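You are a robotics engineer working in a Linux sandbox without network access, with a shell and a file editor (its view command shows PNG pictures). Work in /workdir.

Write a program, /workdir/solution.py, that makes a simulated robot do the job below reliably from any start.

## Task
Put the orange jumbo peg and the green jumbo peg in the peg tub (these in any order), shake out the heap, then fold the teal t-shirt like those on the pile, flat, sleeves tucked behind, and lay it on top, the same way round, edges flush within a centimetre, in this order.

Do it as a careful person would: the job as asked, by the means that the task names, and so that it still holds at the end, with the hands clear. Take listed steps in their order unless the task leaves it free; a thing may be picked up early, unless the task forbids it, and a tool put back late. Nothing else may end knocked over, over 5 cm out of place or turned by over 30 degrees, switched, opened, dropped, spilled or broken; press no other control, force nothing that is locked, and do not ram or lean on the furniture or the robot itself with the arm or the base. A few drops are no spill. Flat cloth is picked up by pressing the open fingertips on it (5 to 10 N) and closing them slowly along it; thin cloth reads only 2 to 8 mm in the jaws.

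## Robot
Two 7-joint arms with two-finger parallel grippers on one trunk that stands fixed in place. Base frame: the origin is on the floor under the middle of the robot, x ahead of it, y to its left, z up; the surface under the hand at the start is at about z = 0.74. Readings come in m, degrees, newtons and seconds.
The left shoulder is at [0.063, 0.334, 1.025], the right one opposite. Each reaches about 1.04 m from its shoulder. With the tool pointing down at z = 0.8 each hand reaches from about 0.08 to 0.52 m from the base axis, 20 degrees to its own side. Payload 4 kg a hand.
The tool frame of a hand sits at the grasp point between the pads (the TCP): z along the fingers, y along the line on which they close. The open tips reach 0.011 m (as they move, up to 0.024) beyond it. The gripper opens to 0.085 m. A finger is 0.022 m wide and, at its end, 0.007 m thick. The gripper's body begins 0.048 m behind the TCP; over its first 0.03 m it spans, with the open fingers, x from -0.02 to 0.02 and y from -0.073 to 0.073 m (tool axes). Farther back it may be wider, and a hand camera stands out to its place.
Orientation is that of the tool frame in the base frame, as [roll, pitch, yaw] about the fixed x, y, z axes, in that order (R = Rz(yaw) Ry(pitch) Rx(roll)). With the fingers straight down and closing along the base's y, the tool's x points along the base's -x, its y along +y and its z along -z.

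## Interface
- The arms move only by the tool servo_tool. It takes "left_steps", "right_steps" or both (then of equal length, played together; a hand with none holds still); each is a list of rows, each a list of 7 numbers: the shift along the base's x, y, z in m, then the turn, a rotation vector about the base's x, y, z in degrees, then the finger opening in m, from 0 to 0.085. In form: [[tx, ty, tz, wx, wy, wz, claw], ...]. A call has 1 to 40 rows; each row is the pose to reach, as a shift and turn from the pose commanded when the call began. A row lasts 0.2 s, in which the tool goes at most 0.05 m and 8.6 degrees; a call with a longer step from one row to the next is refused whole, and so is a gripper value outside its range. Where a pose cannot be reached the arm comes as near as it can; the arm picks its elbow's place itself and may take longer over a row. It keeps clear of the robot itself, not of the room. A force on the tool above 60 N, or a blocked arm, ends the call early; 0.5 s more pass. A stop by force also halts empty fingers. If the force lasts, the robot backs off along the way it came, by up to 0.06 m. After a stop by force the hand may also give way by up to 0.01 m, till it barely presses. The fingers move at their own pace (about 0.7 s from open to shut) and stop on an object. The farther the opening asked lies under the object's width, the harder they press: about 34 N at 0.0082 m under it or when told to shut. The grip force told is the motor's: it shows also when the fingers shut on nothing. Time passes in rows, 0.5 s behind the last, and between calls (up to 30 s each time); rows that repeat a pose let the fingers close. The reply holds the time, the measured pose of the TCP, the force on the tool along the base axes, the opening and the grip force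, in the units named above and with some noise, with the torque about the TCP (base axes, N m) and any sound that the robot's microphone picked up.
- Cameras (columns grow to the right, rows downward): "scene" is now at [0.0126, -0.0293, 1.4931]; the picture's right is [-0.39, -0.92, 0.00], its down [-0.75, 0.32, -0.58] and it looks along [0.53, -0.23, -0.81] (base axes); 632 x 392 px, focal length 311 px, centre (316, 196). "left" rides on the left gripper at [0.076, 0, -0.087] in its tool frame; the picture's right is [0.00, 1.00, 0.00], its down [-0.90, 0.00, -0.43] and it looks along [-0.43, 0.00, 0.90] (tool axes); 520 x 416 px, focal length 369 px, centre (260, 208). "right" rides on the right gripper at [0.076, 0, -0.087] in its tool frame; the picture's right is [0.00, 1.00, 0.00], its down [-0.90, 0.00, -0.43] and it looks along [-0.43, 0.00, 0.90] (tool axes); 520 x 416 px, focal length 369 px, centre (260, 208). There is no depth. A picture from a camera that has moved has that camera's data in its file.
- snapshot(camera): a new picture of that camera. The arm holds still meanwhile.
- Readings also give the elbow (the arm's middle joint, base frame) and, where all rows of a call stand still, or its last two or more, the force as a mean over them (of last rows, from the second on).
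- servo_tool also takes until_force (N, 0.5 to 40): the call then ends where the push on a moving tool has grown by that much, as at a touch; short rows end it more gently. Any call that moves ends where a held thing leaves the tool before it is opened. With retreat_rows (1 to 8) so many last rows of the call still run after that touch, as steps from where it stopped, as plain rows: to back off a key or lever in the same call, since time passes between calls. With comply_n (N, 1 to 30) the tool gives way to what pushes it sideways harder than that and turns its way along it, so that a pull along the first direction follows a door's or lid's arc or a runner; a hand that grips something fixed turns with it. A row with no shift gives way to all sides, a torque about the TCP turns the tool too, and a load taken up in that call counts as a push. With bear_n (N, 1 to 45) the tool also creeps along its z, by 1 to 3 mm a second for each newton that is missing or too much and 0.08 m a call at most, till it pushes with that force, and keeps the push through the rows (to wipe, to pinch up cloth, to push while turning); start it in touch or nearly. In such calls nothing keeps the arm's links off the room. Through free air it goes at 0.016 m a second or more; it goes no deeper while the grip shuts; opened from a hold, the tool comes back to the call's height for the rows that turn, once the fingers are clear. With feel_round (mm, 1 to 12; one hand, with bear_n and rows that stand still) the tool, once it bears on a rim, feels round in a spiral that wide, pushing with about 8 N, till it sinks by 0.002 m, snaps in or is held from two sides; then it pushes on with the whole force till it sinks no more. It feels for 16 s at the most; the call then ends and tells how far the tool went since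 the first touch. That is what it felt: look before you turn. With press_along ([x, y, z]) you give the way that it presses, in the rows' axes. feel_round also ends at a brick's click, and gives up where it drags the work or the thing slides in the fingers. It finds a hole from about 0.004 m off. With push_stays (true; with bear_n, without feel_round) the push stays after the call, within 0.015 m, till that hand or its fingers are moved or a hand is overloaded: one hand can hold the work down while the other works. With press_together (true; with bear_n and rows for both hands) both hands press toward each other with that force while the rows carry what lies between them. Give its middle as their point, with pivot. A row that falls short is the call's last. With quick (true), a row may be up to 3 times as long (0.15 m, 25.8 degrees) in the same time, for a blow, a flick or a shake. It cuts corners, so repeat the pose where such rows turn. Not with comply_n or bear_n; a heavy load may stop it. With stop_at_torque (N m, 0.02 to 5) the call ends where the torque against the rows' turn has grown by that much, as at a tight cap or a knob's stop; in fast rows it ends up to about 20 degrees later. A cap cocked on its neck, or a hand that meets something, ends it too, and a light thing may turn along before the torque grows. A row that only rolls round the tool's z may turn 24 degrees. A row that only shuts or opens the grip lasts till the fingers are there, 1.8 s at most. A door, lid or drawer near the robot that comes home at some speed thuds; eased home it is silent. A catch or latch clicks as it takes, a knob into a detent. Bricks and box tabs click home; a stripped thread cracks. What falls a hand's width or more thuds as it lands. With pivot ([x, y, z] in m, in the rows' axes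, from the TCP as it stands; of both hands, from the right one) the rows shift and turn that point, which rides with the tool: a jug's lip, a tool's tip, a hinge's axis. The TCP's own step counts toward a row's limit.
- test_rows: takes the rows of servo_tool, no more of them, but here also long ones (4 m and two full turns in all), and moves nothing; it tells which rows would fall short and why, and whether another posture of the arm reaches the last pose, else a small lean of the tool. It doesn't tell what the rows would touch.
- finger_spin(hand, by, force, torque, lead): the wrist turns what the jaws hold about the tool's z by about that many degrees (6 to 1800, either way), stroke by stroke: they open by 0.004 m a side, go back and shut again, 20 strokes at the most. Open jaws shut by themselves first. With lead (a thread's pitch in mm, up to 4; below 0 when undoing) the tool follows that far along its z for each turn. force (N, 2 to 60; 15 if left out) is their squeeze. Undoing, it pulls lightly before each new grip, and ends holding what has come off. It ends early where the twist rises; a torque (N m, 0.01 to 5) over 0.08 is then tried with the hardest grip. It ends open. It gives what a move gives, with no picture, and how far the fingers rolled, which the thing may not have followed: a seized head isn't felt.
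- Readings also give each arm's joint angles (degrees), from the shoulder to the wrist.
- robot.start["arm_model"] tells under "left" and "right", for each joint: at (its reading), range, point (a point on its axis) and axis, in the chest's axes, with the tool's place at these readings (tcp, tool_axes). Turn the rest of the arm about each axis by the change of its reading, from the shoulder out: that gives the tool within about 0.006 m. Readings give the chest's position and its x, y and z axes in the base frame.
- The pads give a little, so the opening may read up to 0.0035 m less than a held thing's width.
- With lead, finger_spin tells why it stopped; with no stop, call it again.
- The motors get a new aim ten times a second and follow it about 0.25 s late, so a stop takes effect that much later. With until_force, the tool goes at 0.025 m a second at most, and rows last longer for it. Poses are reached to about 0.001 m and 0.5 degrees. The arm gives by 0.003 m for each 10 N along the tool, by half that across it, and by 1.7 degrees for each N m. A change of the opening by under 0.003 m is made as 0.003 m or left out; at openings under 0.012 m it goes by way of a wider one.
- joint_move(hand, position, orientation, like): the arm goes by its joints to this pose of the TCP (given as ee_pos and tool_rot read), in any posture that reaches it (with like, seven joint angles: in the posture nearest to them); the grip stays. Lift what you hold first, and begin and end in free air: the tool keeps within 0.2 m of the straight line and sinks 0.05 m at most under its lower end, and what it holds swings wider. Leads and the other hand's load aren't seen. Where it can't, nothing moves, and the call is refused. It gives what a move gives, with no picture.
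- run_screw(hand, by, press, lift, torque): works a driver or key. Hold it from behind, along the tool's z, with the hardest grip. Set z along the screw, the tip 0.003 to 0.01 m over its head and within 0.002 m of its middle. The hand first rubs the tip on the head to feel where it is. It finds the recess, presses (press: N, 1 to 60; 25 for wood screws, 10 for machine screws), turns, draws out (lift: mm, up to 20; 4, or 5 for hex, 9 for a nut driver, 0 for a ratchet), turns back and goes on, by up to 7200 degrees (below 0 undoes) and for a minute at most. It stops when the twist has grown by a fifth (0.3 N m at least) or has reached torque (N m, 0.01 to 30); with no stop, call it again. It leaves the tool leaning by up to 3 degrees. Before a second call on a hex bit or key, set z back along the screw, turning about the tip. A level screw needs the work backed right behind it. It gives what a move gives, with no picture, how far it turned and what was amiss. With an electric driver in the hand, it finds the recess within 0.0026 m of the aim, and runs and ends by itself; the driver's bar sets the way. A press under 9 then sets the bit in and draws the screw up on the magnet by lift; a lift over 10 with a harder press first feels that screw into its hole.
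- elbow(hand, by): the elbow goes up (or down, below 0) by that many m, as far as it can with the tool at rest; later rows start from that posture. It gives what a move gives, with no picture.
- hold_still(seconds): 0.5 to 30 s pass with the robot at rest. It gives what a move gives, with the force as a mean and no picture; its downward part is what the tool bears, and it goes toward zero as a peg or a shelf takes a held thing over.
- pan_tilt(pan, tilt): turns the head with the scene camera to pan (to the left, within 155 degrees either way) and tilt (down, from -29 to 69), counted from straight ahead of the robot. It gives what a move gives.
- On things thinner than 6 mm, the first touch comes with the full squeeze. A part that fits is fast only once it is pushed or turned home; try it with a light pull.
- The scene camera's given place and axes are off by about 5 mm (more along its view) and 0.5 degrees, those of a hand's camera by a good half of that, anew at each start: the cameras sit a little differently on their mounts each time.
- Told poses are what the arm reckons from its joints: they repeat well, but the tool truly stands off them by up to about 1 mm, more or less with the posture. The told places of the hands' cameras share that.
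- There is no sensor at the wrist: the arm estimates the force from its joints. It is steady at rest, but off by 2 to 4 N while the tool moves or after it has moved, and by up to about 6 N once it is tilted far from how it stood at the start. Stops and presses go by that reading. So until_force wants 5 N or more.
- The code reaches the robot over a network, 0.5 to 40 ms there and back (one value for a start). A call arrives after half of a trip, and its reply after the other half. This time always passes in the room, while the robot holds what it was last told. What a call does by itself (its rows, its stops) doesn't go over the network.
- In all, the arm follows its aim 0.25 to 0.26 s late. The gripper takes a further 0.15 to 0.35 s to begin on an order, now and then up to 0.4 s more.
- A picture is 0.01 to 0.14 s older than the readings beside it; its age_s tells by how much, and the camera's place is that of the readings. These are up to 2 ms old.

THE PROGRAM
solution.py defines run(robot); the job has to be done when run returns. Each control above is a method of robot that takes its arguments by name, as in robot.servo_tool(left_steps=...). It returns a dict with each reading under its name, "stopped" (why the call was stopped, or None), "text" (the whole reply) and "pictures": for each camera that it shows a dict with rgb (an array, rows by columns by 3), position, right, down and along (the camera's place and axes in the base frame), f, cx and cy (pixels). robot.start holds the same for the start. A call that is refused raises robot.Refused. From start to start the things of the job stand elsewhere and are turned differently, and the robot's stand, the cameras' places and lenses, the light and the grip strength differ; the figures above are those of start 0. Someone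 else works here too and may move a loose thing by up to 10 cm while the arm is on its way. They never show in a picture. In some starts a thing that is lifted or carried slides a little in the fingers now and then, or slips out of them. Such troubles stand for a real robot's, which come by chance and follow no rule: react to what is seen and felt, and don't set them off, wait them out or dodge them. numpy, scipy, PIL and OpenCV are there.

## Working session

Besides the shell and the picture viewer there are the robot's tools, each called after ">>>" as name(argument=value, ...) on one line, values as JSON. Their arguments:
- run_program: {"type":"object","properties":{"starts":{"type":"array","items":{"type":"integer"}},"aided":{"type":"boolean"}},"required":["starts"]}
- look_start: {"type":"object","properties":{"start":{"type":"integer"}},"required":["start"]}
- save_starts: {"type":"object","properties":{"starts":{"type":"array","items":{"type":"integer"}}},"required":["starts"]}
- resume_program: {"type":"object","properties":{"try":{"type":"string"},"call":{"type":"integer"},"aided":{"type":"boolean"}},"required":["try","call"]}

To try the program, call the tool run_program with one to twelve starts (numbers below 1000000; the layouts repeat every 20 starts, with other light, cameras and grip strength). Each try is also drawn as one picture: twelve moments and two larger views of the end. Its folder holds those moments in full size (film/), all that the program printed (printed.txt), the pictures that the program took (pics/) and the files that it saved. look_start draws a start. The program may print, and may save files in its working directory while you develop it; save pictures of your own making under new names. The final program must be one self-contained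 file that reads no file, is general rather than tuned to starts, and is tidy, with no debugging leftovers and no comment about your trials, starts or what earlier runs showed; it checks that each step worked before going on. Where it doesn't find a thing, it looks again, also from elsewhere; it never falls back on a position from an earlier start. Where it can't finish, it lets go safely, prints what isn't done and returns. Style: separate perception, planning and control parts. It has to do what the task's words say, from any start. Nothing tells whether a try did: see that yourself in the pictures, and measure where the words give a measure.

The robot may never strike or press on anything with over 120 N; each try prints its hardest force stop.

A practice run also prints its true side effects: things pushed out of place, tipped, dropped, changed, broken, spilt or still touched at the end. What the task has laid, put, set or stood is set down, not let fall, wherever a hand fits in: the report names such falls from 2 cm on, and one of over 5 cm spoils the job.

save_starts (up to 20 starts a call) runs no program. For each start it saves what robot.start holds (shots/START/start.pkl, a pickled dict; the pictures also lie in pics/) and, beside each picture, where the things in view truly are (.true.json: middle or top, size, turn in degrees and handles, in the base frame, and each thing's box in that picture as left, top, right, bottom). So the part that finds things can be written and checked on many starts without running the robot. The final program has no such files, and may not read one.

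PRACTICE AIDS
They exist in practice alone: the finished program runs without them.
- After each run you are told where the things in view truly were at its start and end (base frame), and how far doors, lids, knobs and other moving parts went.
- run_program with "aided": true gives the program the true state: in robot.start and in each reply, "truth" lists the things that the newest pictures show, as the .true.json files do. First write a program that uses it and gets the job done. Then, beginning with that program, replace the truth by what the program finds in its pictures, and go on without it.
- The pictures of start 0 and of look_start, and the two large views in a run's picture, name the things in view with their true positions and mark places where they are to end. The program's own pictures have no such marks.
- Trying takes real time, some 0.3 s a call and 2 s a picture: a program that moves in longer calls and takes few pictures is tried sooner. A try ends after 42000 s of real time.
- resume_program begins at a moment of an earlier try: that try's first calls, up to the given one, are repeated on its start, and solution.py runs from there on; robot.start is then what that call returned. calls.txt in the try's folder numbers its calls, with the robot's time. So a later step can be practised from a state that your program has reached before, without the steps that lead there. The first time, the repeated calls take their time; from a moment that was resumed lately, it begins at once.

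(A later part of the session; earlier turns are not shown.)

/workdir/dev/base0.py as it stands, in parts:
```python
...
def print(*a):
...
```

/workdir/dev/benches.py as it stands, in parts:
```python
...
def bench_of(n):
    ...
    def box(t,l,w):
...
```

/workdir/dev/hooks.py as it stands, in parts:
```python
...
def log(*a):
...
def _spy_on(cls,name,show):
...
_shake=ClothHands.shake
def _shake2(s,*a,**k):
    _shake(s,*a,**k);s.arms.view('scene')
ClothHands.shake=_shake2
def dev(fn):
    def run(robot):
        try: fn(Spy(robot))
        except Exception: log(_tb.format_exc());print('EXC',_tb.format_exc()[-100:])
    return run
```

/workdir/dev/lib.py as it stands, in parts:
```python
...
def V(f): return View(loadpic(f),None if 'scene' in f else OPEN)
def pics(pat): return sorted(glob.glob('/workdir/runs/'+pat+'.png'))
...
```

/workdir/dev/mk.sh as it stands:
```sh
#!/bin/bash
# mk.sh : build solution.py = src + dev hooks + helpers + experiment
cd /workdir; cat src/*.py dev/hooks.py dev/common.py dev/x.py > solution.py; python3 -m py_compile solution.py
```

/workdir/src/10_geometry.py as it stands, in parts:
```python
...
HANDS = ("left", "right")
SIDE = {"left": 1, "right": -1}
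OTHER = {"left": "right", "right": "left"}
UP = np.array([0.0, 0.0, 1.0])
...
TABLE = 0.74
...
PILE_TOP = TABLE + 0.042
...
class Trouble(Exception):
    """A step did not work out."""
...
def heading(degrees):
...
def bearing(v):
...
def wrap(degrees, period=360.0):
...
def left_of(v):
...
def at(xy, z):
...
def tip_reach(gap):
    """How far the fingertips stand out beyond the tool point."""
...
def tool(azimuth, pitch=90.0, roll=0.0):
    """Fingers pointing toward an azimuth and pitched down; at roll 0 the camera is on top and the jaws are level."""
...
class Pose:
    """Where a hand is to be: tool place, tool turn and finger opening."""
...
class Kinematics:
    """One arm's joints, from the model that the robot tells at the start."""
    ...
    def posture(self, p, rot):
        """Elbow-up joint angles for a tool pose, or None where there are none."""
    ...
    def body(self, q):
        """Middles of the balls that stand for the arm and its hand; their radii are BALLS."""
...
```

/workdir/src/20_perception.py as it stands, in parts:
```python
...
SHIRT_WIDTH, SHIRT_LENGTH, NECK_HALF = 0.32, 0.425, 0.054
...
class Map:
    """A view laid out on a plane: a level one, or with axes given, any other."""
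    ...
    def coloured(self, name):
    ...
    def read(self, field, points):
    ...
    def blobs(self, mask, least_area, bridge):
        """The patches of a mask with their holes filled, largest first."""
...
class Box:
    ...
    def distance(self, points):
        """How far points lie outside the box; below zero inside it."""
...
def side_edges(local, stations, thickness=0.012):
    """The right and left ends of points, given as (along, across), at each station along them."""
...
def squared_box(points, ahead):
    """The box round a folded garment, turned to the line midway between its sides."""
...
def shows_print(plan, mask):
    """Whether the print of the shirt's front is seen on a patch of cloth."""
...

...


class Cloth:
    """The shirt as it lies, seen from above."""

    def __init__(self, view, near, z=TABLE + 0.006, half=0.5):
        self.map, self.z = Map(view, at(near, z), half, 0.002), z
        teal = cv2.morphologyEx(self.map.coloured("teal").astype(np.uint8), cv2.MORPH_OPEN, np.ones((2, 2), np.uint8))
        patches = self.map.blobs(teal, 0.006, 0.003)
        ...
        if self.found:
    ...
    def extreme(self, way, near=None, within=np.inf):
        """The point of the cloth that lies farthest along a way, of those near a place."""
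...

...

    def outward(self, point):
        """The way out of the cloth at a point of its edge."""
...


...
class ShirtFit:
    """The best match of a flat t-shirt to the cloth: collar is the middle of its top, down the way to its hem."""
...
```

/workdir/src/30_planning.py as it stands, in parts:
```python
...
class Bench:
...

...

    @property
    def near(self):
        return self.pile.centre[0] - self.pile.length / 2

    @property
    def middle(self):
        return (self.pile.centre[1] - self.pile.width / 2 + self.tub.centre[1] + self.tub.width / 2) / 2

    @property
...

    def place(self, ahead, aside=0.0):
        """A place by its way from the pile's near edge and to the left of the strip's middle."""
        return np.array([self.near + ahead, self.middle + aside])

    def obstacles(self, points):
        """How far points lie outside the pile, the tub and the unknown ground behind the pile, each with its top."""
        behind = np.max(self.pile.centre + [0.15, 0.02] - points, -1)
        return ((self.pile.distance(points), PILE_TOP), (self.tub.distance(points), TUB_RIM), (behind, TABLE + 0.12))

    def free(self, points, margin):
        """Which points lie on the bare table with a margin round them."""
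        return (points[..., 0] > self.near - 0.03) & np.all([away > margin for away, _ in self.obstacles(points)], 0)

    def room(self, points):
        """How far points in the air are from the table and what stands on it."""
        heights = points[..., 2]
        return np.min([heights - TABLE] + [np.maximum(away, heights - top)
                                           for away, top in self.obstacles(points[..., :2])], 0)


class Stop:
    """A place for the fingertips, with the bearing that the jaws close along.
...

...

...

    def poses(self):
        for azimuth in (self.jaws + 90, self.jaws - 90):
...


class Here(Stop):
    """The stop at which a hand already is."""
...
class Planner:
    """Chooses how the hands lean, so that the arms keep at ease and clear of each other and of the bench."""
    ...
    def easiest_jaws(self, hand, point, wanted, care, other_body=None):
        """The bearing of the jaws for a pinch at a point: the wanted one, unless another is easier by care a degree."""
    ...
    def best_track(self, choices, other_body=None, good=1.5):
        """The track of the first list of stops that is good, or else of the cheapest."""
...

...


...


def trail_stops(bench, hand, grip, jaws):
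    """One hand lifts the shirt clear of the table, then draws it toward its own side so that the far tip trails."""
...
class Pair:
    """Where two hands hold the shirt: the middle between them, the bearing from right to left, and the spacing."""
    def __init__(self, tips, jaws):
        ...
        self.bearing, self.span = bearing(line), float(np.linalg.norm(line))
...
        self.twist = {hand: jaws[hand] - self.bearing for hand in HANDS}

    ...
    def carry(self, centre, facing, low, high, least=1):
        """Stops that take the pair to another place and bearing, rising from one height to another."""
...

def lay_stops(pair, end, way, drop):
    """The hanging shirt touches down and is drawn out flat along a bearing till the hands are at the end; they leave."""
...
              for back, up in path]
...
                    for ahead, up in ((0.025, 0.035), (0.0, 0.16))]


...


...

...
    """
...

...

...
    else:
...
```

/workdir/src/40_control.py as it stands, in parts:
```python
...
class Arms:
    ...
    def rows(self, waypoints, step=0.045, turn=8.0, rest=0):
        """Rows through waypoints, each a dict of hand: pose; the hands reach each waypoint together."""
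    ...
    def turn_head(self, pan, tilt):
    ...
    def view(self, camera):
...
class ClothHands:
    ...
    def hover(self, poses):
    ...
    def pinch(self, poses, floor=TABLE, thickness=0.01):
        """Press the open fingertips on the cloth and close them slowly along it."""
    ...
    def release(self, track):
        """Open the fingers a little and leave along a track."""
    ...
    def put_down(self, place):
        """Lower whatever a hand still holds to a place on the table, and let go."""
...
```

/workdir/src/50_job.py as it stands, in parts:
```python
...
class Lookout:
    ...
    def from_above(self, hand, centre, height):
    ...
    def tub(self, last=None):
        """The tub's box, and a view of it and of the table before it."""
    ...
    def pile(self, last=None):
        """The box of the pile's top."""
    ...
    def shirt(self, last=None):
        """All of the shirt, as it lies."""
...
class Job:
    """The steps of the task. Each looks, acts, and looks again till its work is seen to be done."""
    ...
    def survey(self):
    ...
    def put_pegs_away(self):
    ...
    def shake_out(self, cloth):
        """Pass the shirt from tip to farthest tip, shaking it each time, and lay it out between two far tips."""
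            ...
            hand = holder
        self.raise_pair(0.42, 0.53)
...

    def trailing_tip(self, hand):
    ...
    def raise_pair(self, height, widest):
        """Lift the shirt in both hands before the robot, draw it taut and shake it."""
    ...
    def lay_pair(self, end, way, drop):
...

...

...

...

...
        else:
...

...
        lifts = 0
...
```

```bash
cd /workdir; python3 - <<'E'
import re
def sub(f,a,b,n=1):
    s=open(f).read();assert s.count(a)>=1,(f,a);open(f,'w').write(s.replace(a,b,n))
P='src/20_perception.py'
sub(P,'''class Cloth:
    """The shirt as it lies, seen from above."""
''','''def hangs_front_on(view, middle, line):
    """Whether the print is seen on a shirt that hangs round a place, with its width along a line."""
    plan = Map(view, middle, 0.24, 0.003, (at(line, 0.0), UP))
    return any(shows_print(plan, patch) for patch in plan.blobs(plan.coloured("teal"), 0.02, 0.003))


class Cloth:
    """The shirt as it lies, seen from above."""
''')
sub(P,'''    def outward(self, point):''','''    def corners(self):
        """The two ends of the cloth's longest chord, and the tip that lies farthest from it."""
        hull = cv2.convexHull(self.points.astype(np.float32))[:, 0].astype(float)
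        apart = distance.cdist(hull, hull)
        first, second = hull[list(np.unravel_index(apart.argmax(), apart.shape))]
        return first, second, hull[np.abs((hull - first) @ left_of(second - first)).argmax()]

    def outward(self, point):''')
s=open(P).read().rstrip('\n')+'''

    @property
    def shows_hem(self):
        return self.hem > 0.8 and self.cover > 0.6

    @property
    def flat(self):
        return self.shows_hem and self.cover > 0.93 and self.top > 0.55 and self.spill < 0.03


class Strip:
    """The shirt with its sides folded in: a box with ahead toward the collar, and the half widths along it."""

    def __init__(self, cloth, ahead):
        self.box = squared_box(cloth.points, ahead)
        stations = self.box.length / 2 - np.arange(0.05, self.box.length - 0.02, 0.02)
        self.edges = side_edges(self.box.local(cloth.points), stations)
        self.box.centre = self.box.place(0.0, np.nanmedian(self.edges.mean(1)))
        self.edges = np.abs(self.edges - np.nanmedian(self.edges.mean(1)))

    def shoulders(self):
        return {hand: self.box.place(self.box.length / 2 - 0.03, SIDE[hand] * 0.069) for hand in HANDS}


def overhang(cloth, pile):
    """How far the shirt stands out beyond the pile's near, far, right and left edges."""
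    local = pile.local(cloth.points)
    low, high = np.percentile(local, [0.1, 99.9], 0)
    return np.array([-low[0], high[0], -low[1], high[1]]) - np.repeat([pile.length, pile.width], 2) / 2

'''
open(P,'w').write(s)

L='src/30_planning.py'
sub(L,'''class Here(Stop):''','''class Swing(Stop):
    """A stop at which the fingers keep a given lean across the jaws, and may only swing along them."""

    def __init__(self, tip, jaws, lean, swings, best):
        along = at(heading(jaws), 0.0)
        self.leaning = Rotation.from_rotvec(np.radians(lean) * along)
        self.swings = [Rotation.from_rotvec(np.radians(swing) * np.cross(along, UP)) for swing in (best, *swings)]
        super().__init__(tip, jaws, favour=(self.swings[0] * self.leaning).apply(-UP))

    def poses(self):
        for azimuth in (self.jaws + 90, self.jaws - 90):
            for swing in self.swings:
                rot = swing * self.leaning * tool(azimuth)
                yield Pose(self.tip - tip_reach(0.0) * rot.apply(UP), rot, 0.0)


class Here(Stop):''')
sub(L,'''def trail_stops(''','''def free_grip(cloth, bench, wanted):
    """The pinch point on the cloth that is nearest to a wanted one and leaves room for the fingers."""
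    points = cloth.map.points(cloth.depth > 0.009)
    points = points[bench.free(points, 0.04)]
    apart = np.linalg.norm(points - wanted, axis=1)
    if not np.any(apart < 0.1):
        raise Trouble("there is no room to pinch the shirt there")
    return points[apart.argmin()] if apart.min() > 0.003 else wanted


def hem_sides(fit, front_up):
    """For each hand the side of the hem that it takes, and whether the shirt will then hang back on to the robot."""
    left = -1 if front_up else 1
    if abs(wrap(bearing(left * left_of(fit.down)) - 90)) < 115:
        return {"left": left, "right": -left}, True
    return {"left": -left, "right": left}, False


def trail_stops(''')
s=open(L).read()
i=s.index('def lay_stops')
s=s[:i]+'''def lay_stops(pair, end, way, drop):
    """The hanging shirt touches down and is drawn out flat along a bearing till the hands are at the end; they leave."""
    travel, lean = drop + 0.06, at(0.4 * heading(way), -1.0)
    path = [(0.88, 0.91), (0.5, 0.52), (0.11, 0.11), (0.0, 0.0)]
    stops = pair.carry(end - travel * heading(way), way + 90, pair.height, max(drop + 0.03, pair.height - 0.1))
    stops += [pair.stops(end - back * travel * heading(way), TABLE + 0.016 + up * drop, way + 90, favour=lean)
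              for back, up in path]
    return stops + [pair.stops(end + ahead * heading(way), TABLE + up, way + 90, favour=lean)
                    for ahead, up in ((0.025, 0.035), (0.0, 0.16))]


def side_fold_stops(fit, grip, crease):
    """A pinch at a sleeve goes over to its mirror place behind a crease, given across the shirt, and wipes it flat."""
    across, along = fit.local(grip)
    radius, inward = abs(across - crease), -np.sign(crease) * left_of(fit.down)
    jaws, start = bearing(inward), fit.place(crease, along)
    path = [(-radius * np.cos(a), 0.012 + 0.75 * radius * np.sin(a), -10 * a) for a in np.radians([45, 90, 135, 165, 180])]
    path += [(radius + 0.025, 0.018, -30), (radius + 0.03, 0.11, -15)]
    return [Stop(at(grip, TABLE + 0.005), jaws, True)] + [
        Stop(at(start + by * inward, TABLE + up), jaws, favour=at(np.tan(np.radians(swing)) * inward, -1.0))
        for by, up, swing in path]


def pile_stops(pile, grips, floor, leans, amend):
    """The strip is lifted by its shoulders, its lower half is drawn onto the pile, and the upper half goes over it.

    amend shifts the hem along and across the pile, and then the collar likewise.
    """
    pair = Pair({hand: at(grips[hand], floor) for hand in HANDS}, dict.fromkeys(HANDS, 0.0))

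    def stop(centre, z, facing, best=0, swings=(-45, -30, -15, 0, 15, 30, 45)):
        return {hand: Swing(at(centre + SIDE[hand] * pair.span / 2 * heading(facing), z), facing - 90, leans[hand],
                            swings, best) for hand in HANDS}

    facing = bearing(pile.left)
    stops = [stop(pair.centre, floor + 0.005, pair.bearing, swings=())]
    if floor < PILE_TOP:
        lift = [(0.025, 0.08), (0.125, 0.28), (0.165, 0.45)]
        stops += [stop(pair.centre + by * heading(90 + pair.bearing + 180), floor + up, pair.bearing) for by, up in lift]
    else:
        stops += [stop(pile.place(along, 0.0), floor + up, facing) for along, up in ((0.05, 0.1), (0.0, 0.22), (0.03, 0.36))]
    lower = [(0.1, 0.44, 0), (0.095, 0.395, 0), (0.02, 0.36, 0), (-0.085, 0.285, 0), (-0.1, 0.23, 0)]
    upper = [(-0.06, 0.2, -15), (0.01, 0.155, -30), (0.07, 0.08, -38), (0.1, 0.025, -38), (0.145, 0.025, -38), (0.15, 0.13, -15)]
    for path, (ahead, aside) in ((lower, amend[:2]), (upper, amend[2:])):
        stops += [stop(pile.place(along + ahead, aside), PILE_TOP + up, facing, swing) for along, up, swing in path]
    return stops

'''
open(L,'w').write(s)
sub(L,"lift = [(0.025, 0.08), (0.125, 0.28), (0.165, 0.45)]\n        stops += [stop(pair.centre + by * heading(90 + pair.bearing + 180), floor + up, pair.bearing) for by, up in lift]",
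"lift = [(0.025, 0.08), (0.125, 0.28), (0.165, 0.47)]\n        stops += [stop(pair.centre + by * heading(pair.bearing - 90), floor + up, pair.bearing) for by, up in lift]")
sub(L,'''        self.twist = {hand''','''        self.height = (tips["left"][2] + tips["right"][2]) / 2 - TABLE
        self.twist = {hand''')

J='src/50_job.py'
s=open(J).read()
s=s.replace('''        self.raise_pair(0.42, 0.53)
        self.lay_pair(self.bench.place(0.43, 0.05), 0.0, 0.28)
''','''        self.raise_pair(0.42, 0.53)
        self.lay_pair(self.bench.place(0.43, 0.06), 10.0, 0.28)
''')
s=s.rstrip('\n')+'''

    def pinch_pair(self, choices, care, height):
        """Pinch with both hands. Each choice gives every hand a point and the bearing that its jaws should best have."""
        def stops(choice):
            first = {hand: Stop(at(point, TABLE + 0.005), self.planner.easiest_jaws(hand, point, jaws, care), True)
                     for hand, (point, jaws) in choice.items()}
            pair = Pair({hand: first[hand].tip for hand in HANDS}, {hand: first[hand].jaws for hand in HANDS})
            return [first] + pair.carry(self.bench.place(0.17), 90.0, 0.05, height, 3)

        poses = self.planner.best_track(map(stops, choices))[0]
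        self.arms.park(*HANDS)
        self.hands.hover(poses)
        self.hands.pinch(poses)

    def lay_by_tips(self, cloth):
        """Take the shirt by the tip that hung lowest and the end that is farthest from it, and lay it out again."""
        *ends, apex = cloth.corners()
        tips = sorted([apex, max(ends, key=lambda end: np.linalg.norm(end - apex))], key=lambda tip: -tip[1])
        grips = [(free_grip(cloth, self.bench, tip - 0.016 * cloth.outward(tip)), bearing(cloth.outward(tip)) + 90)
                 for tip in tips]
        self.pinch_pair([dict(zip(HANDS, grips)), dict(zip(HANDS, grips[::-1]))], 0.003, 0.45)
        self.raise_pair(0.45, 0.5)
        self.lay_pair(self.bench.place(0.43, 0.06), 10.0, 0.32)

    def lay_by_hem(self, cloth, fit):
        """Take the shirt by its hem and lay it on its front, collar near; or, if it hangs the wrong way round, across."""
        face_known = fit.cover > 0.88
        sides, back_on = hem_sides(fit, cloth.front_up or not face_known)
        self.pinch_pair([{hand: (free_grip(cloth, self.bench, fit.place(side * 0.14, SHIRT_LENGTH - 0.013)),
                                 bearing(fit.down) + 90) for hand, side in sides.items()}], 0.006, 0.52)
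        self.raise_pair(0.52, self.hands.pair().span + 0.012)
        pair = self.hands.pair()
        self.arms.turn_head(bearing(pair.centre), 50)
        front_on = hangs_front_on(self.arms.view("scene"), at(pair.centre, TABLE + 0.3), heading(pair.bearing))
        if front_on or (face_known and not back_on):
            self.lay_pair(self.bench.place(0.2, self.bench.width / 2 - 0.05), 90.0, self.bench.width - 0.14)
        else:
            self.lay_pair(self.bench.place(max(0.0, 0.33 - self.bench.near) + 0.42, 0.015), 5.0, 0.39)

    def spread(self):
        """Lay the shaken shirt out till it lies flat on its front with its collar toward the robot."""
        lifts = 0
        for _ in range(12):
            cloth = self.look.shirt(self.bench.place(0.25))
            fit = ShirtFit(cloth)
            if fit.flat and not cloth.front_up and abs(bearing(fit.down)) < 20:
                return cloth, fit
            first, second, _ = cloth.corners()
            lifts += 1
            try:
                if lifts < 7 and fit.shows_hem:
                    self.lay_by_hem(cloth, fit)
                elif lifts < 4 and cloth.area > 0.045 and np.linalg.norm(first - second) > 0.38:
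                    self.lay_by_tips(cloth)
                else:
                    lifts = 0
                    self.shake_out(cloth)
            except Trouble as trouble:
                print(f"spreading the shirt: {trouble}")
                self.hands.put_down(self.bench.place(0.2))
        raise Trouble("the shirt doesn't come to lie flat")

    def fold_sides(self, cloth, fit):
        """Fold each side with its sleeve onto the shirt's back."""
        for hand in HANDS:
            outward = SIDE[hand] * left_of(fit.down)
            tip = cloth.extreme(outward, fit.place(SIDE[hand] * 0.2, 0.11), 0.1)
            grip = free_grip(cloth, self.bench, tip - 0.02 * outward)
            self.arms.park(OTHER[hand])
            track = [{hand: pose} for pose in self.plan(hand, side_fold_stops(fit, grip, SIDE[hand] * 0.096))]
            self.hands.hover(track[0])
            self.hands.pinch(track[0], thickness=0.016)
            self.hands.carry(track[1:-2], step=0.025)
            self.hands.release(track[-2:])
            cloth = self.look.shirt(fit.place(0.0, 0.21))
        return Strip(cloth, -fit.down)

    def lay_on_pile(self, grips, floor, amend):
        leans = [dict(left=-left, right=right) for left, right in
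                 ((15, 15), (25, 10), (25, 25), (35, 15), (35, 30), (45, 20), (45, 35), (15, 30), (35, 0))]
        track = self.planner.best_track(pile_stops(self.bench.pile, grips, floor, lean, amend) for lean in leans)
        self.arms.park(*HANDS)
        self.hands.hover(track[0])
        self.hands.pinch(track[0], floor)
        self.hands.carry(track[1:5], rest=3)
        self.hands.carry(track[5:-2], step=0.025)
        self.hands.release(track[-2:])
        self.arms.park("right")
        return Cloth(self.look.from_above("left", self.bench.pile.centre, 0.42), self.bench.pile.centre, PILE_TOP + 0.008, 0.25)

'''
open(J,'w').write(s)
sub(L,'''    def place(self, ahead, aside=0.0):''','''    @property
    def width(self):
        return 2 * (self.pile.centre[1] - self.pile.width / 2 - self.middle)

    def place(self, ahead, aside=0.0):''')
E
cat > dev/t.py <<'E'
from benches import *
import pickle
start=pickle.load(open('/workdir/shots/19/start.pkl','rb'))
K={h:Kinematics(start,h) for h in HANDS}
print(np.degrees(K['left'].limits).round().tolist())
park={h:K[h].body(K[h].posture(np.array([0.36,0.46*SIDE[h],1.1]),tool(15*SIDE[h],75))) for h in HANDS}
def pairof(p): return Pair({k:v.tip for k,v in p.items()},{k:v.jaws for k,v in p.items()})
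def here(p): return {k:Here(v) for k,v in p.items()}
class F:
    def __init__(s,collar,a): s.collar,s.down=collar,heading(a)
    place=ShirtFit.place;local=ShirtFit.local
def lift(P,b,choice,care,h):
    first={k:Stop(at(p,.745),P.easiest_jaws(k,p,j,care),True) for k,(p,j) in choice.items()}
    pr=Pair({k:first[k].tip for k in HANDS},{k:first[k].jaws for k in HANDS})
    T,c=P.track([first]+pr.carry(b.place(.17),90,.05,h,3))
    return T,f"{c:.1f}({','.join(str(int(first[k].jaws-choice[k][1])) for k in HANDS)})"
def lay(P,T,end,way,drop):
    if T is None: return '--'
    return f'{P.track([here(T[-1])]+lay_stops(pairof(T[-1]),end,way,drop))[1]:.1f}'
for n in (19,4,6,11,13,14,15,17):
    P=Planner(K);b=P.bench=bench_of(n);out=f'{n} '
    e=b.place(.43,.06);l=heading(100);w=heading(10)
    for nm,ch in (('tipL',{'left':(e+.235*l,10),'right':(e-.27*w-.11*l,60)}),('tipR',{'right':(e-.235*l,10),'left':(e-.27*w+.11*l,-40)})):
        T,c=lift(P,b,ch,.003,.45);out+=f'{nm} {c} '+lay(P,T,e,10,.32)+' '
    fin=b.place(max(0,.33-b.near)+.42,.015);sw=b.place(.2,b.width/2-.05)
    for nm,f,up in (('near',F(e+.1*w,190),True),('side',F(sw-[0,.42],90),True),('far',F(fin-.42*heading(5),5),True)):
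        sides,_=hem_sides(f,up)
        T,c=lift(P,b,{k:(f.place(s*.14,.412),bearing(f.down)+90) for k,s in sides.items()},.006,.52)
        out+=f'| {nm} {c} fin '+lay(P,T,fin,5,.39)+(' sw '+lay(P,T,sw,90,b.width-.14) if nm!='side' else '')+' '
    f=F(fin-.42*heading(5),5)
    for h in HANDS: out+=f'| {h[0]} {P.track([{h:s} for s in side_fold_stops(f,f.place(SIDE[h]*.17,.1),SIDE[h]*.096)],park[OTHER[h]])[1]:.1f}'
    print(out)
    out='     pile'
    for le,ri in ((15, 15), (25, 10), (25, 25), (35, 15), (35, 30), (45, 20), (45, 35), (15, 30), (35, 0)):
        c=P.track(pile_stops(b.pile,{h:f.place(SIDE[h]*.069,.03) for h in HANDS},TABLE,dict(left=-le,right=ri),np.zeros(4)))[1]
        c2=P.track(pile_stops(b.pile,{h:b.pile.place(.08,SIDE[h]*.069) for h in HANDS},PILE_TOP,dict(left=-le,right=ri),np.zeros(4)))[1]
        out+=f' {le},{ri}:{c:.1f}/{c2:.1f}'
    print(out)
E
cd dev; time python3 t.py
```

```text
[[-175.0, 175.0], [-126.0, 126.0], [-175.0, 175.0], [2.0, 145.0], [-175.0, 175.0], [-117.0, 117.0], [-175.0, 175.0]]
19 tipL 0.5(15,0) 0.5 tipR 0.8(0,0) 0.8 | near 0.7(0,0) fin 0.5 sw 1.5 | side 1.7(0,0) fin 0.5 | far 0.8(0,0) fin 0.5 sw 1.5 | l 0.4| r 0.2
     pile 15,15:1.0/0.9 25,10:0.9/0.8 25,25:0.8/0.7 35,15:1.0/1.0 35,30:1.0/1.0 45,20:1.1/1.0 45,35:1.1/1.1 15,30:0.8/0.7 35,0:1.1/1.2
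4 tipL 0.6(0,0) 0.6 tipR 0.7(0,-45) 0.6 | near 0.7(0,0) fin 0.6 sw 1.4 | side 1.7(0,0) fin 0.6 | far 0.7(0,0) fin 0.6 sw 1.4 | l 0.2| r 0.2
     pile 15,15:1.3/1.2 25,10:1.4/1.4 25,25:1.1/1.0 35,15:1.5/1.2 35,30:1.3/1.0 45,20:1.8/1.4 45,35:1.6/1.1 15,30:0.9/0.8 35,0:inf/inf
6 tipL 0.4(45,0) 0.5 tipR 0.8(0,0) 0.6 | near 0.7(0,0) fin 0.5 sw 1.6 | side 1.6(0,0) fin 0.5 | far 0.8(0,0) fin 0.5 sw 1.6 | l 0.4| r 0.2
     pile 15,15:0.9/0.9 25,10:0.9/0.8 25,25:0.8/0.8 35,15:1.0/1.0 35,30:1.0/0.9 45,20:1.0/0.9 45,35:1.0/0.9 15,30:0.8/0.7 35,0:1.2/1.1
11 tipL 0.7(-30,0) 0.5 tipR 0.8(0,-65) 0.5 | near 0.7(0,0) fin 0.6 sw 1.5 | side 1.7(0,0) fin 0.6 | far 0.9(0,0) fin 0.6 sw 1.5 | l 0.2| r 0.2
     pile 15,15:1.5/inf 25,10:inf/inf 25,25:1.2/1.3 35,15:1.5/inf 35,30:1.2/1.2 45,20:1.4/inf 45,35:1.2/1.1 15,30:1.1/1.1 35,0:inf/inf
13 tipL 0.7(90,0) 0.7 tipR 1.0(0,90) 0.7 | near 0.7(0,0) fin 0.6 sw 1.8 | side 1.9(30,0) fin 0.6 | far 1.3(0,0) fin 0.6 sw 1.8 | l 0.3| r 0.2
     pile 15,15:inf/inf 25,10:inf/inf 25,25:1.4/inf 35,15:inf/inf 35,30:1.3/inf 45,20:inf/inf 45,35:1.4/1.5 15,30:1.3/inf 35,0:inf/inf
14 tipL 0.8(90,0) 1.0 tipR 1.1(0,65) 0.6 | near 0.9(0,0) fin 0.7 sw 2.0 | side 2.0(30,0) fin 0.8 | far 1.2(-15,0) fin 0.7 sw 2.0 | l 0.6| r 0.2
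     pile 15,15:1.2/1.1 25,10:1.2/1.1 25,25:1.1/1.0 35,15:1.2/1.1 35,30:1.1/1.0 45,20:1.3/1.2 45,35:1.2/1.1 15,30:1.0/0.8 35,0:1.3/1.2
15 tipL 0.8(-45,0) 0.6 tipR 0.9(0,90) 0.7 | near 0.7(0,0) fin 0.6 sw 1.6 | side 1.8(15,0) fin 0.6 | far 0.9(-15,0) fin 0.6 sw 1.6 | l 0.2| r 0.2
     pile 15,15:1.5/inf 25,10:inf/inf 25,25:1.2/1.2 35,15:1.5/inf 35,30:1.3/1.2 45,20:1.7/1.6 45,35:1.5/1.4 15,30:1.1/1.0 35,0:inf/inf
17 tipL 0.6(65,0) 0.5 tipR 0.9(0,65) 0.6 | near 0.7(0,0) fin 0.6 sw 1.9 | side 1.9(30,0) fin 0.7 | far 1.0(-30,0) fin 0.5 sw 1.8 | l 0.5| r 0.2
     pile 15,15:1.1/1.0 25,10:1.1/1.0 25,25:1.0/0.9 35,15:1.0/1.0 35,30:0.9/0.9 45,20:1.1/1.1 45,35:1.0/1.0 15,30:0.9/0.8 35,0:1.2/1.1
real	1m2.980s
user	1m2.563s
sys	0m0.504s
```

```bash
cd /workdir; python3 - <<'E'
def sub(f,a,b,n=1):
    s=open(f).read();assert s.count(a)>=1,(f,a);open(f,'w').write(s.replace(a,b,n))
L='src/30_planning.py';J='src/50_job.py'
sub(L,'''    stops = pair.carry(end - travel * heading(way), way + 90, pair.height, max(drop + 0.03, pair.height - 0.1))
''','''    stops = pair.carry(end - travel * heading(way), way + 90, pair.height, pair.height - 0.03)
''')
sub(J,'90.0, self.bench.width - 0.14)','90.0, self.bench.width - 0.16)')
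sub(J,'''        leans = [dict(left=-left, right=right) for left, right in
                 ((15, 15), (25, 10), (25, 25), (35, 15), (35, 30), (45, 20), (45, 35), (15, 30), (35, 0))]
''','''        leans = [{"left": -left, "right": right} for left, right in ((15, 28), (25, 28), (35, 32), (45, 36), (35, 45))]
''')
E
cat > dev/hooks.py.add <<'E'
_spy_on(Job,'lay_by_tips',lambda r,*a:'done')
_spy_on(Job,'lay_by_hem',lambda r,*a:'done')
_spy_on(Job,'shake_out',lambda r,*a:'done')
_fi=ShirtFit.__init__
def _fi2(s,c):
    _fi(s,c);log(f'  > FIT area {c.area:.3f} front {c.front_up} cover {s.cover:.2f} spill {s.spill:.3f} hem {s.hem:.2f} top {s.top:.2f} down {bearing(s.down):.0f} collar',s.collar)
ShirtFit.__init__=_fi2
_hf=hangs_front_on
def hangs_front_on(*a):
    r=_hf(*a);log('  > front_on',r);return r
E
python3 - <<'E'
s=open('/workdir/dev/hooks.py').read()
s=s.replace('def dev(fn):',open('/workdir/dev/hooks.py.add').read()+'def dev(fn):')
s=s.replace("    _shake(s,*a,**k);s.arms.view('scene')","    _shake(s,*a,**k)")
open('/workdir/dev/hooks.py','w').write(s)
E
rm dev/hooks.py.add
cat > dev/x.py <<'E'
@dev
def run(robot):
    job=Job(robot)
    job.survey()
    log('pile',job.bench.pile.centre,bearing(job.bench.pile.ahead),job.bench.pile.length,job.bench.pile.width,'tub',job.bench.tub.centre)
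    job.put_pegs_away()
    job.arms.park('right')
    try: job.shake_out(job.look.shirt())
    except Trouble as t:
        log('TROUBLE',t);print(t);job.hands.put_down(job.bench.place(0.2))
    strip=job.fold_sides(*job.spread())
    log('  > STRIP',strip.box.centre,bearing(strip.box.ahead),strip.box.length,strip.edges.T)
    cloth=job.lay_on_pile(strip.shoulders(),TABLE,np.zeros(4))
    log('  > OVERHANG',overhang(cloth,job.bench.pile));print(overhang(cloth,job.bench.pile))
    job.arms.park('left','right');job.arms.view('scene')
E
bash dev/mk.sh; cat dev/mock.py; cat > dev/e.py <<'E'
from benches import *
import pickle
# dry run of the new steps on saved pictures with a stand-in robot
start=pickle.load(open('/workdir/shots/19/start.pkl','rb'))
class R:
    Refused=KeyError
    def __init__(s): s.start=start
job=Job(R());job.bench=job.planner.bench=bench_of(19)
A=job.arms
def play(rows,**o):
    for h,r in rows.items(): A.pose[h]=r[-1]
A.play=play;A.travel=lambda h,p:A.pose.__setitem__(h,p);A.holds=lambda h,t:t<0.005;A.turn_head=lambda *a:0
A.body=lambda h:A.kinematics[h].body(A.kinematics[h].posture(np.array([0.36,0.46*SIDE[h],1.1]),tool(15*SIDE[h],75)))
cur=[None]
A.view=lambda c:V(pics('016_start43/pics/*scene')[-2]) if c=='scene' else cur[0]
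def cl(f):
    v=V(f);cur[0]=v;return Cloth(v,v.position[:2]+[0.07,0])
for n in (40,43,44,45,46,53,57):
    job.bench=job.planner.bench=bench_of(n%20) or bench_of(18)
    c=cl(pics(f'016_start{n}/pics/*t')[-1]);f=ShirtFit(c);t=time.time()
    (job.lay_by_hem(c,f) if f.shows_hem else job.lay_by_tips(c));print(n,f.shows_hem,A.pose['left'].p,round(time.time()-t,1))
job.bench=job.planner.bench=bench_of(19)
c=cl(pics('010_start19/pics/*t')[-1]);f=ShirtFit(c);print(f.flat,f.cover,f.top,f.spill,f.hem,c.front_up,bearing(f.down),f.collar)
cl(pics('011_start19/pics/*t')[-1])
s=job.fold_sides(c,f);print(s.box.centre,s.box.length,s.edges.T.round(3),s.shoulders())
cl(pics('013_start19/pics/*t')[-1])
print(overhang(job.lay_on_pile(s.shoulders(),TABLE,np.zeros(4)),job.bench.pile))
E
cd dev; python3 e.py
```

```text
"""mock.py [start] : dry-run solution.py on a kinematic robot (no cloth)"""
import sys,pickle,runpy,os,numpy as np,copy
os.chdir('/tmp');
if os.path.exists('log.txt'):os.remove('log.txt')
G=runpy.run_path('/workdir/solution.py');R=G['Rotation']
def segd(a,b,c,d):
    t=np.linspace(0,1,12)[:,None];return np.linalg.norm((a+t*(b-a))[:,None]-(c+t*(d-c))[None],axis=2).min()
class Mock:
    class Refused(Exception):pass
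    def __init__(s,n):
        s.start=pickle.load(open(f'/workdir/shots/{n}/start.pkl','rb'));s.s=copy.deepcopy(s.start)
        s.K={h:G['Kinematics'](s.start,h) for h in G['HANDS']};s.P={h:(np.array(s.s[h+'_ee_pos']),G['tool'](0,90)) for h in s.K};s.s['text']=''
        for h in s.K:s.s[h+'_tool_rot']=s.P[h][1].as_euler('xyz',degrees=True).tolist()
    def put(s,h,p,r,g=None):
        s.P[h]=(p,r);s.s[h+'_ee_pos']=p.tolist();s.s[h+'_tool_rot']=r.as_euler('xyz',degrees=True).tolist()
        if g is not None:s.s[h+'_finger_gap']=max(g,0.003)
        q=s.K[h].posture(p,r)
        if q is not None:s.s[h+'_joint angles']=np.degrees(q).tolist()
        return -1 if q is None else s.K[h].ease(q)
    def clear(s):
        C={}
        for h in s.K:
            C[h]=s.K[h].body(np.radians(s.s[h+'_joint angles']))
        return (G['distance'].cdist(C['left'],C['right'])-G['BALLS'][:,None]-G['BALLS']).min()
    def servo_tool(s,**k):
        hs=[h for h in s.K if h+'_steps' in k];P0=dict(s.P);n=len(k[hs[0]+'_steps']);e=99;c=9;m=3 if k.get('quick') else 1
        assert n<=40
        for i in range(n):
            for h in hs:
                row=k[h+'_steps'][i];p=P0[h][0]+row[:3];r=R.from_rotvec(row[3:6],degrees=True)*P0[h][1]
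                assert np.linalg.norm(p-s.P[h][0])<=0.05*m and np.degrees((r*s.P[h][1].inv()).magnitude())<=8.6*m and 0<=row[6]<=0.085,(h,i,row)
                e=min(e,s.put(h,p,r,row[6]))
            c=min(c,s.clear())
        s.s['time']=round(s.s['time']+0.2*n+.5,1)
        if e<6 or c<0.03:print('t',s.s['time'],'rows',n,'ease',round(e),'clear',round(c,3),{h:np.round(s.P[h][0],3) for h in hs})
        return dict(s.s)
    def joint_move(s,hand,position,orientation,like=None):
        e=s.put(hand,np.array(position),R.from_euler('xyz',orientation,degrees=True));c=s.clear()
        if e<6 or c<0.03:print('jm',hand,position,'ease',round(e),'clear',round(c,3))
        return dict(s.s)
    def pan_tilt(s,**k):return dict(s.s)
    def hold_still(s,**k):return dict(s.s)
    def snapshot(s,camera):return {'pictures':{camera:s.start['pictures'][camera]}}
m=Mock(int(sys.argv[1]) if len(sys.argv)>1 else 19);G['run'](m);print('mock done',m.s['time'])
40 False [0.36 0.46 1.1 ] 1.2
43 False [0.36 0.46 1.1 ] 1.0
44 False [0.36 0.46 1.1 ] 0.9
45 True [0.36 0.46 1.1 ] 0.9
46 True [0.36 0.46 1.1 ] 0.9
53 False [0.36 0.46 1.1 ] 0.7
57 False [0.36 0.46 1.1 ] 0.8
True 0.9650397510150442 0.7598384555450772 0.013652532 0.8869749949258994 False -0.7259511452353116 [ 0.377 -0.155]
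[ 0.599 -0.156] 0.4393083047659825 [[0.085 0.087 0.089 0.09  0.089 0.089 0.09  0.09  0.091 0.091 0.09  0.092 0.093 0.093 0.094 0.094 0.095 0.096 0.098]
 [0.081 0.085 0.086 0.088 0.089 0.091 0.094 0.096 0.097 0.098 0.096 0.097 0.095 0.095 0.094 0.093 0.089 0.088 0.086]] {'left': array([ 0.412, -0.231]), 'right': array([ 0.408, -0.093])}Traceback (most recent call last):
  File "/workdir/dev/e.py", line 27, in <module>
    print(overhang(job.lay_on_pile(s.shoulders(),TABLE,np.zeros(4)),job.bench.pile))
                   ~~~~~~~~~~~~~~~^^^^^^^^^^^^^^^^^^^^^^^^^^^^^^^^^
  File "src", line 1320, in lay_on_pile
  File "src", line 702, in best_track
lib.Trouble: the arms can't get there
```

```bash
cd /workdir; python3 - <<'E'
def sub(f,a,b,n=1):
    s=open(f).read();assert s.count(a)>=1,(f,a);open(f,'w').write(s.replace(a,b,n))
P='src/20_perception.py';J='src/50_job.py'
sub(P,'a box with ahead toward the collar,','a box with ahead toward the hem,')
sub(P,'stations = self.box.length / 2 - np.arange(0.05, self.box.length - 0.02, 0.02)','stations = np.arange(0.05, self.box.length - 0.02, 0.02) - self.box.length / 2')
sub(P,'self.box.place(self.box.length / 2 - 0.03, SIDE[hand] * 0.069)','self.box.place(0.019 - self.box.length / 2, SIDE[hand] * 0.067)')
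sub(J,'Strip(cloth, -fit.down)','Strip(cloth, fit.down)')
E
bash dev/mk.sh; cd dev; python3 e.py | tail -4
```

```text
True 0.9650397510150442 0.7598384555450772 0.013652532 0.8869749949258994 False -0.7259511452353116 [ 0.377 -0.155]
[ 0.599 -0.156] 0.4393083047659824 [[0.081 0.085 0.086 0.088 0.089 0.091 0.094 0.096 0.097 0.098 0.096 0.097 0.095 0.095 0.094 0.093 0.089 0.088 0.086]
 [0.085 0.087 0.089 0.09  0.089 0.089 0.09  0.09  0.091 0.091 0.09  0.092 0.093 0.093 0.094 0.094 0.095 0.096 0.098]] {'left': array([ 0.397, -0.095]), 'right': array([ 0.401, -0.229])}
[-0.04   0.033 -0.009 -0.001]
```

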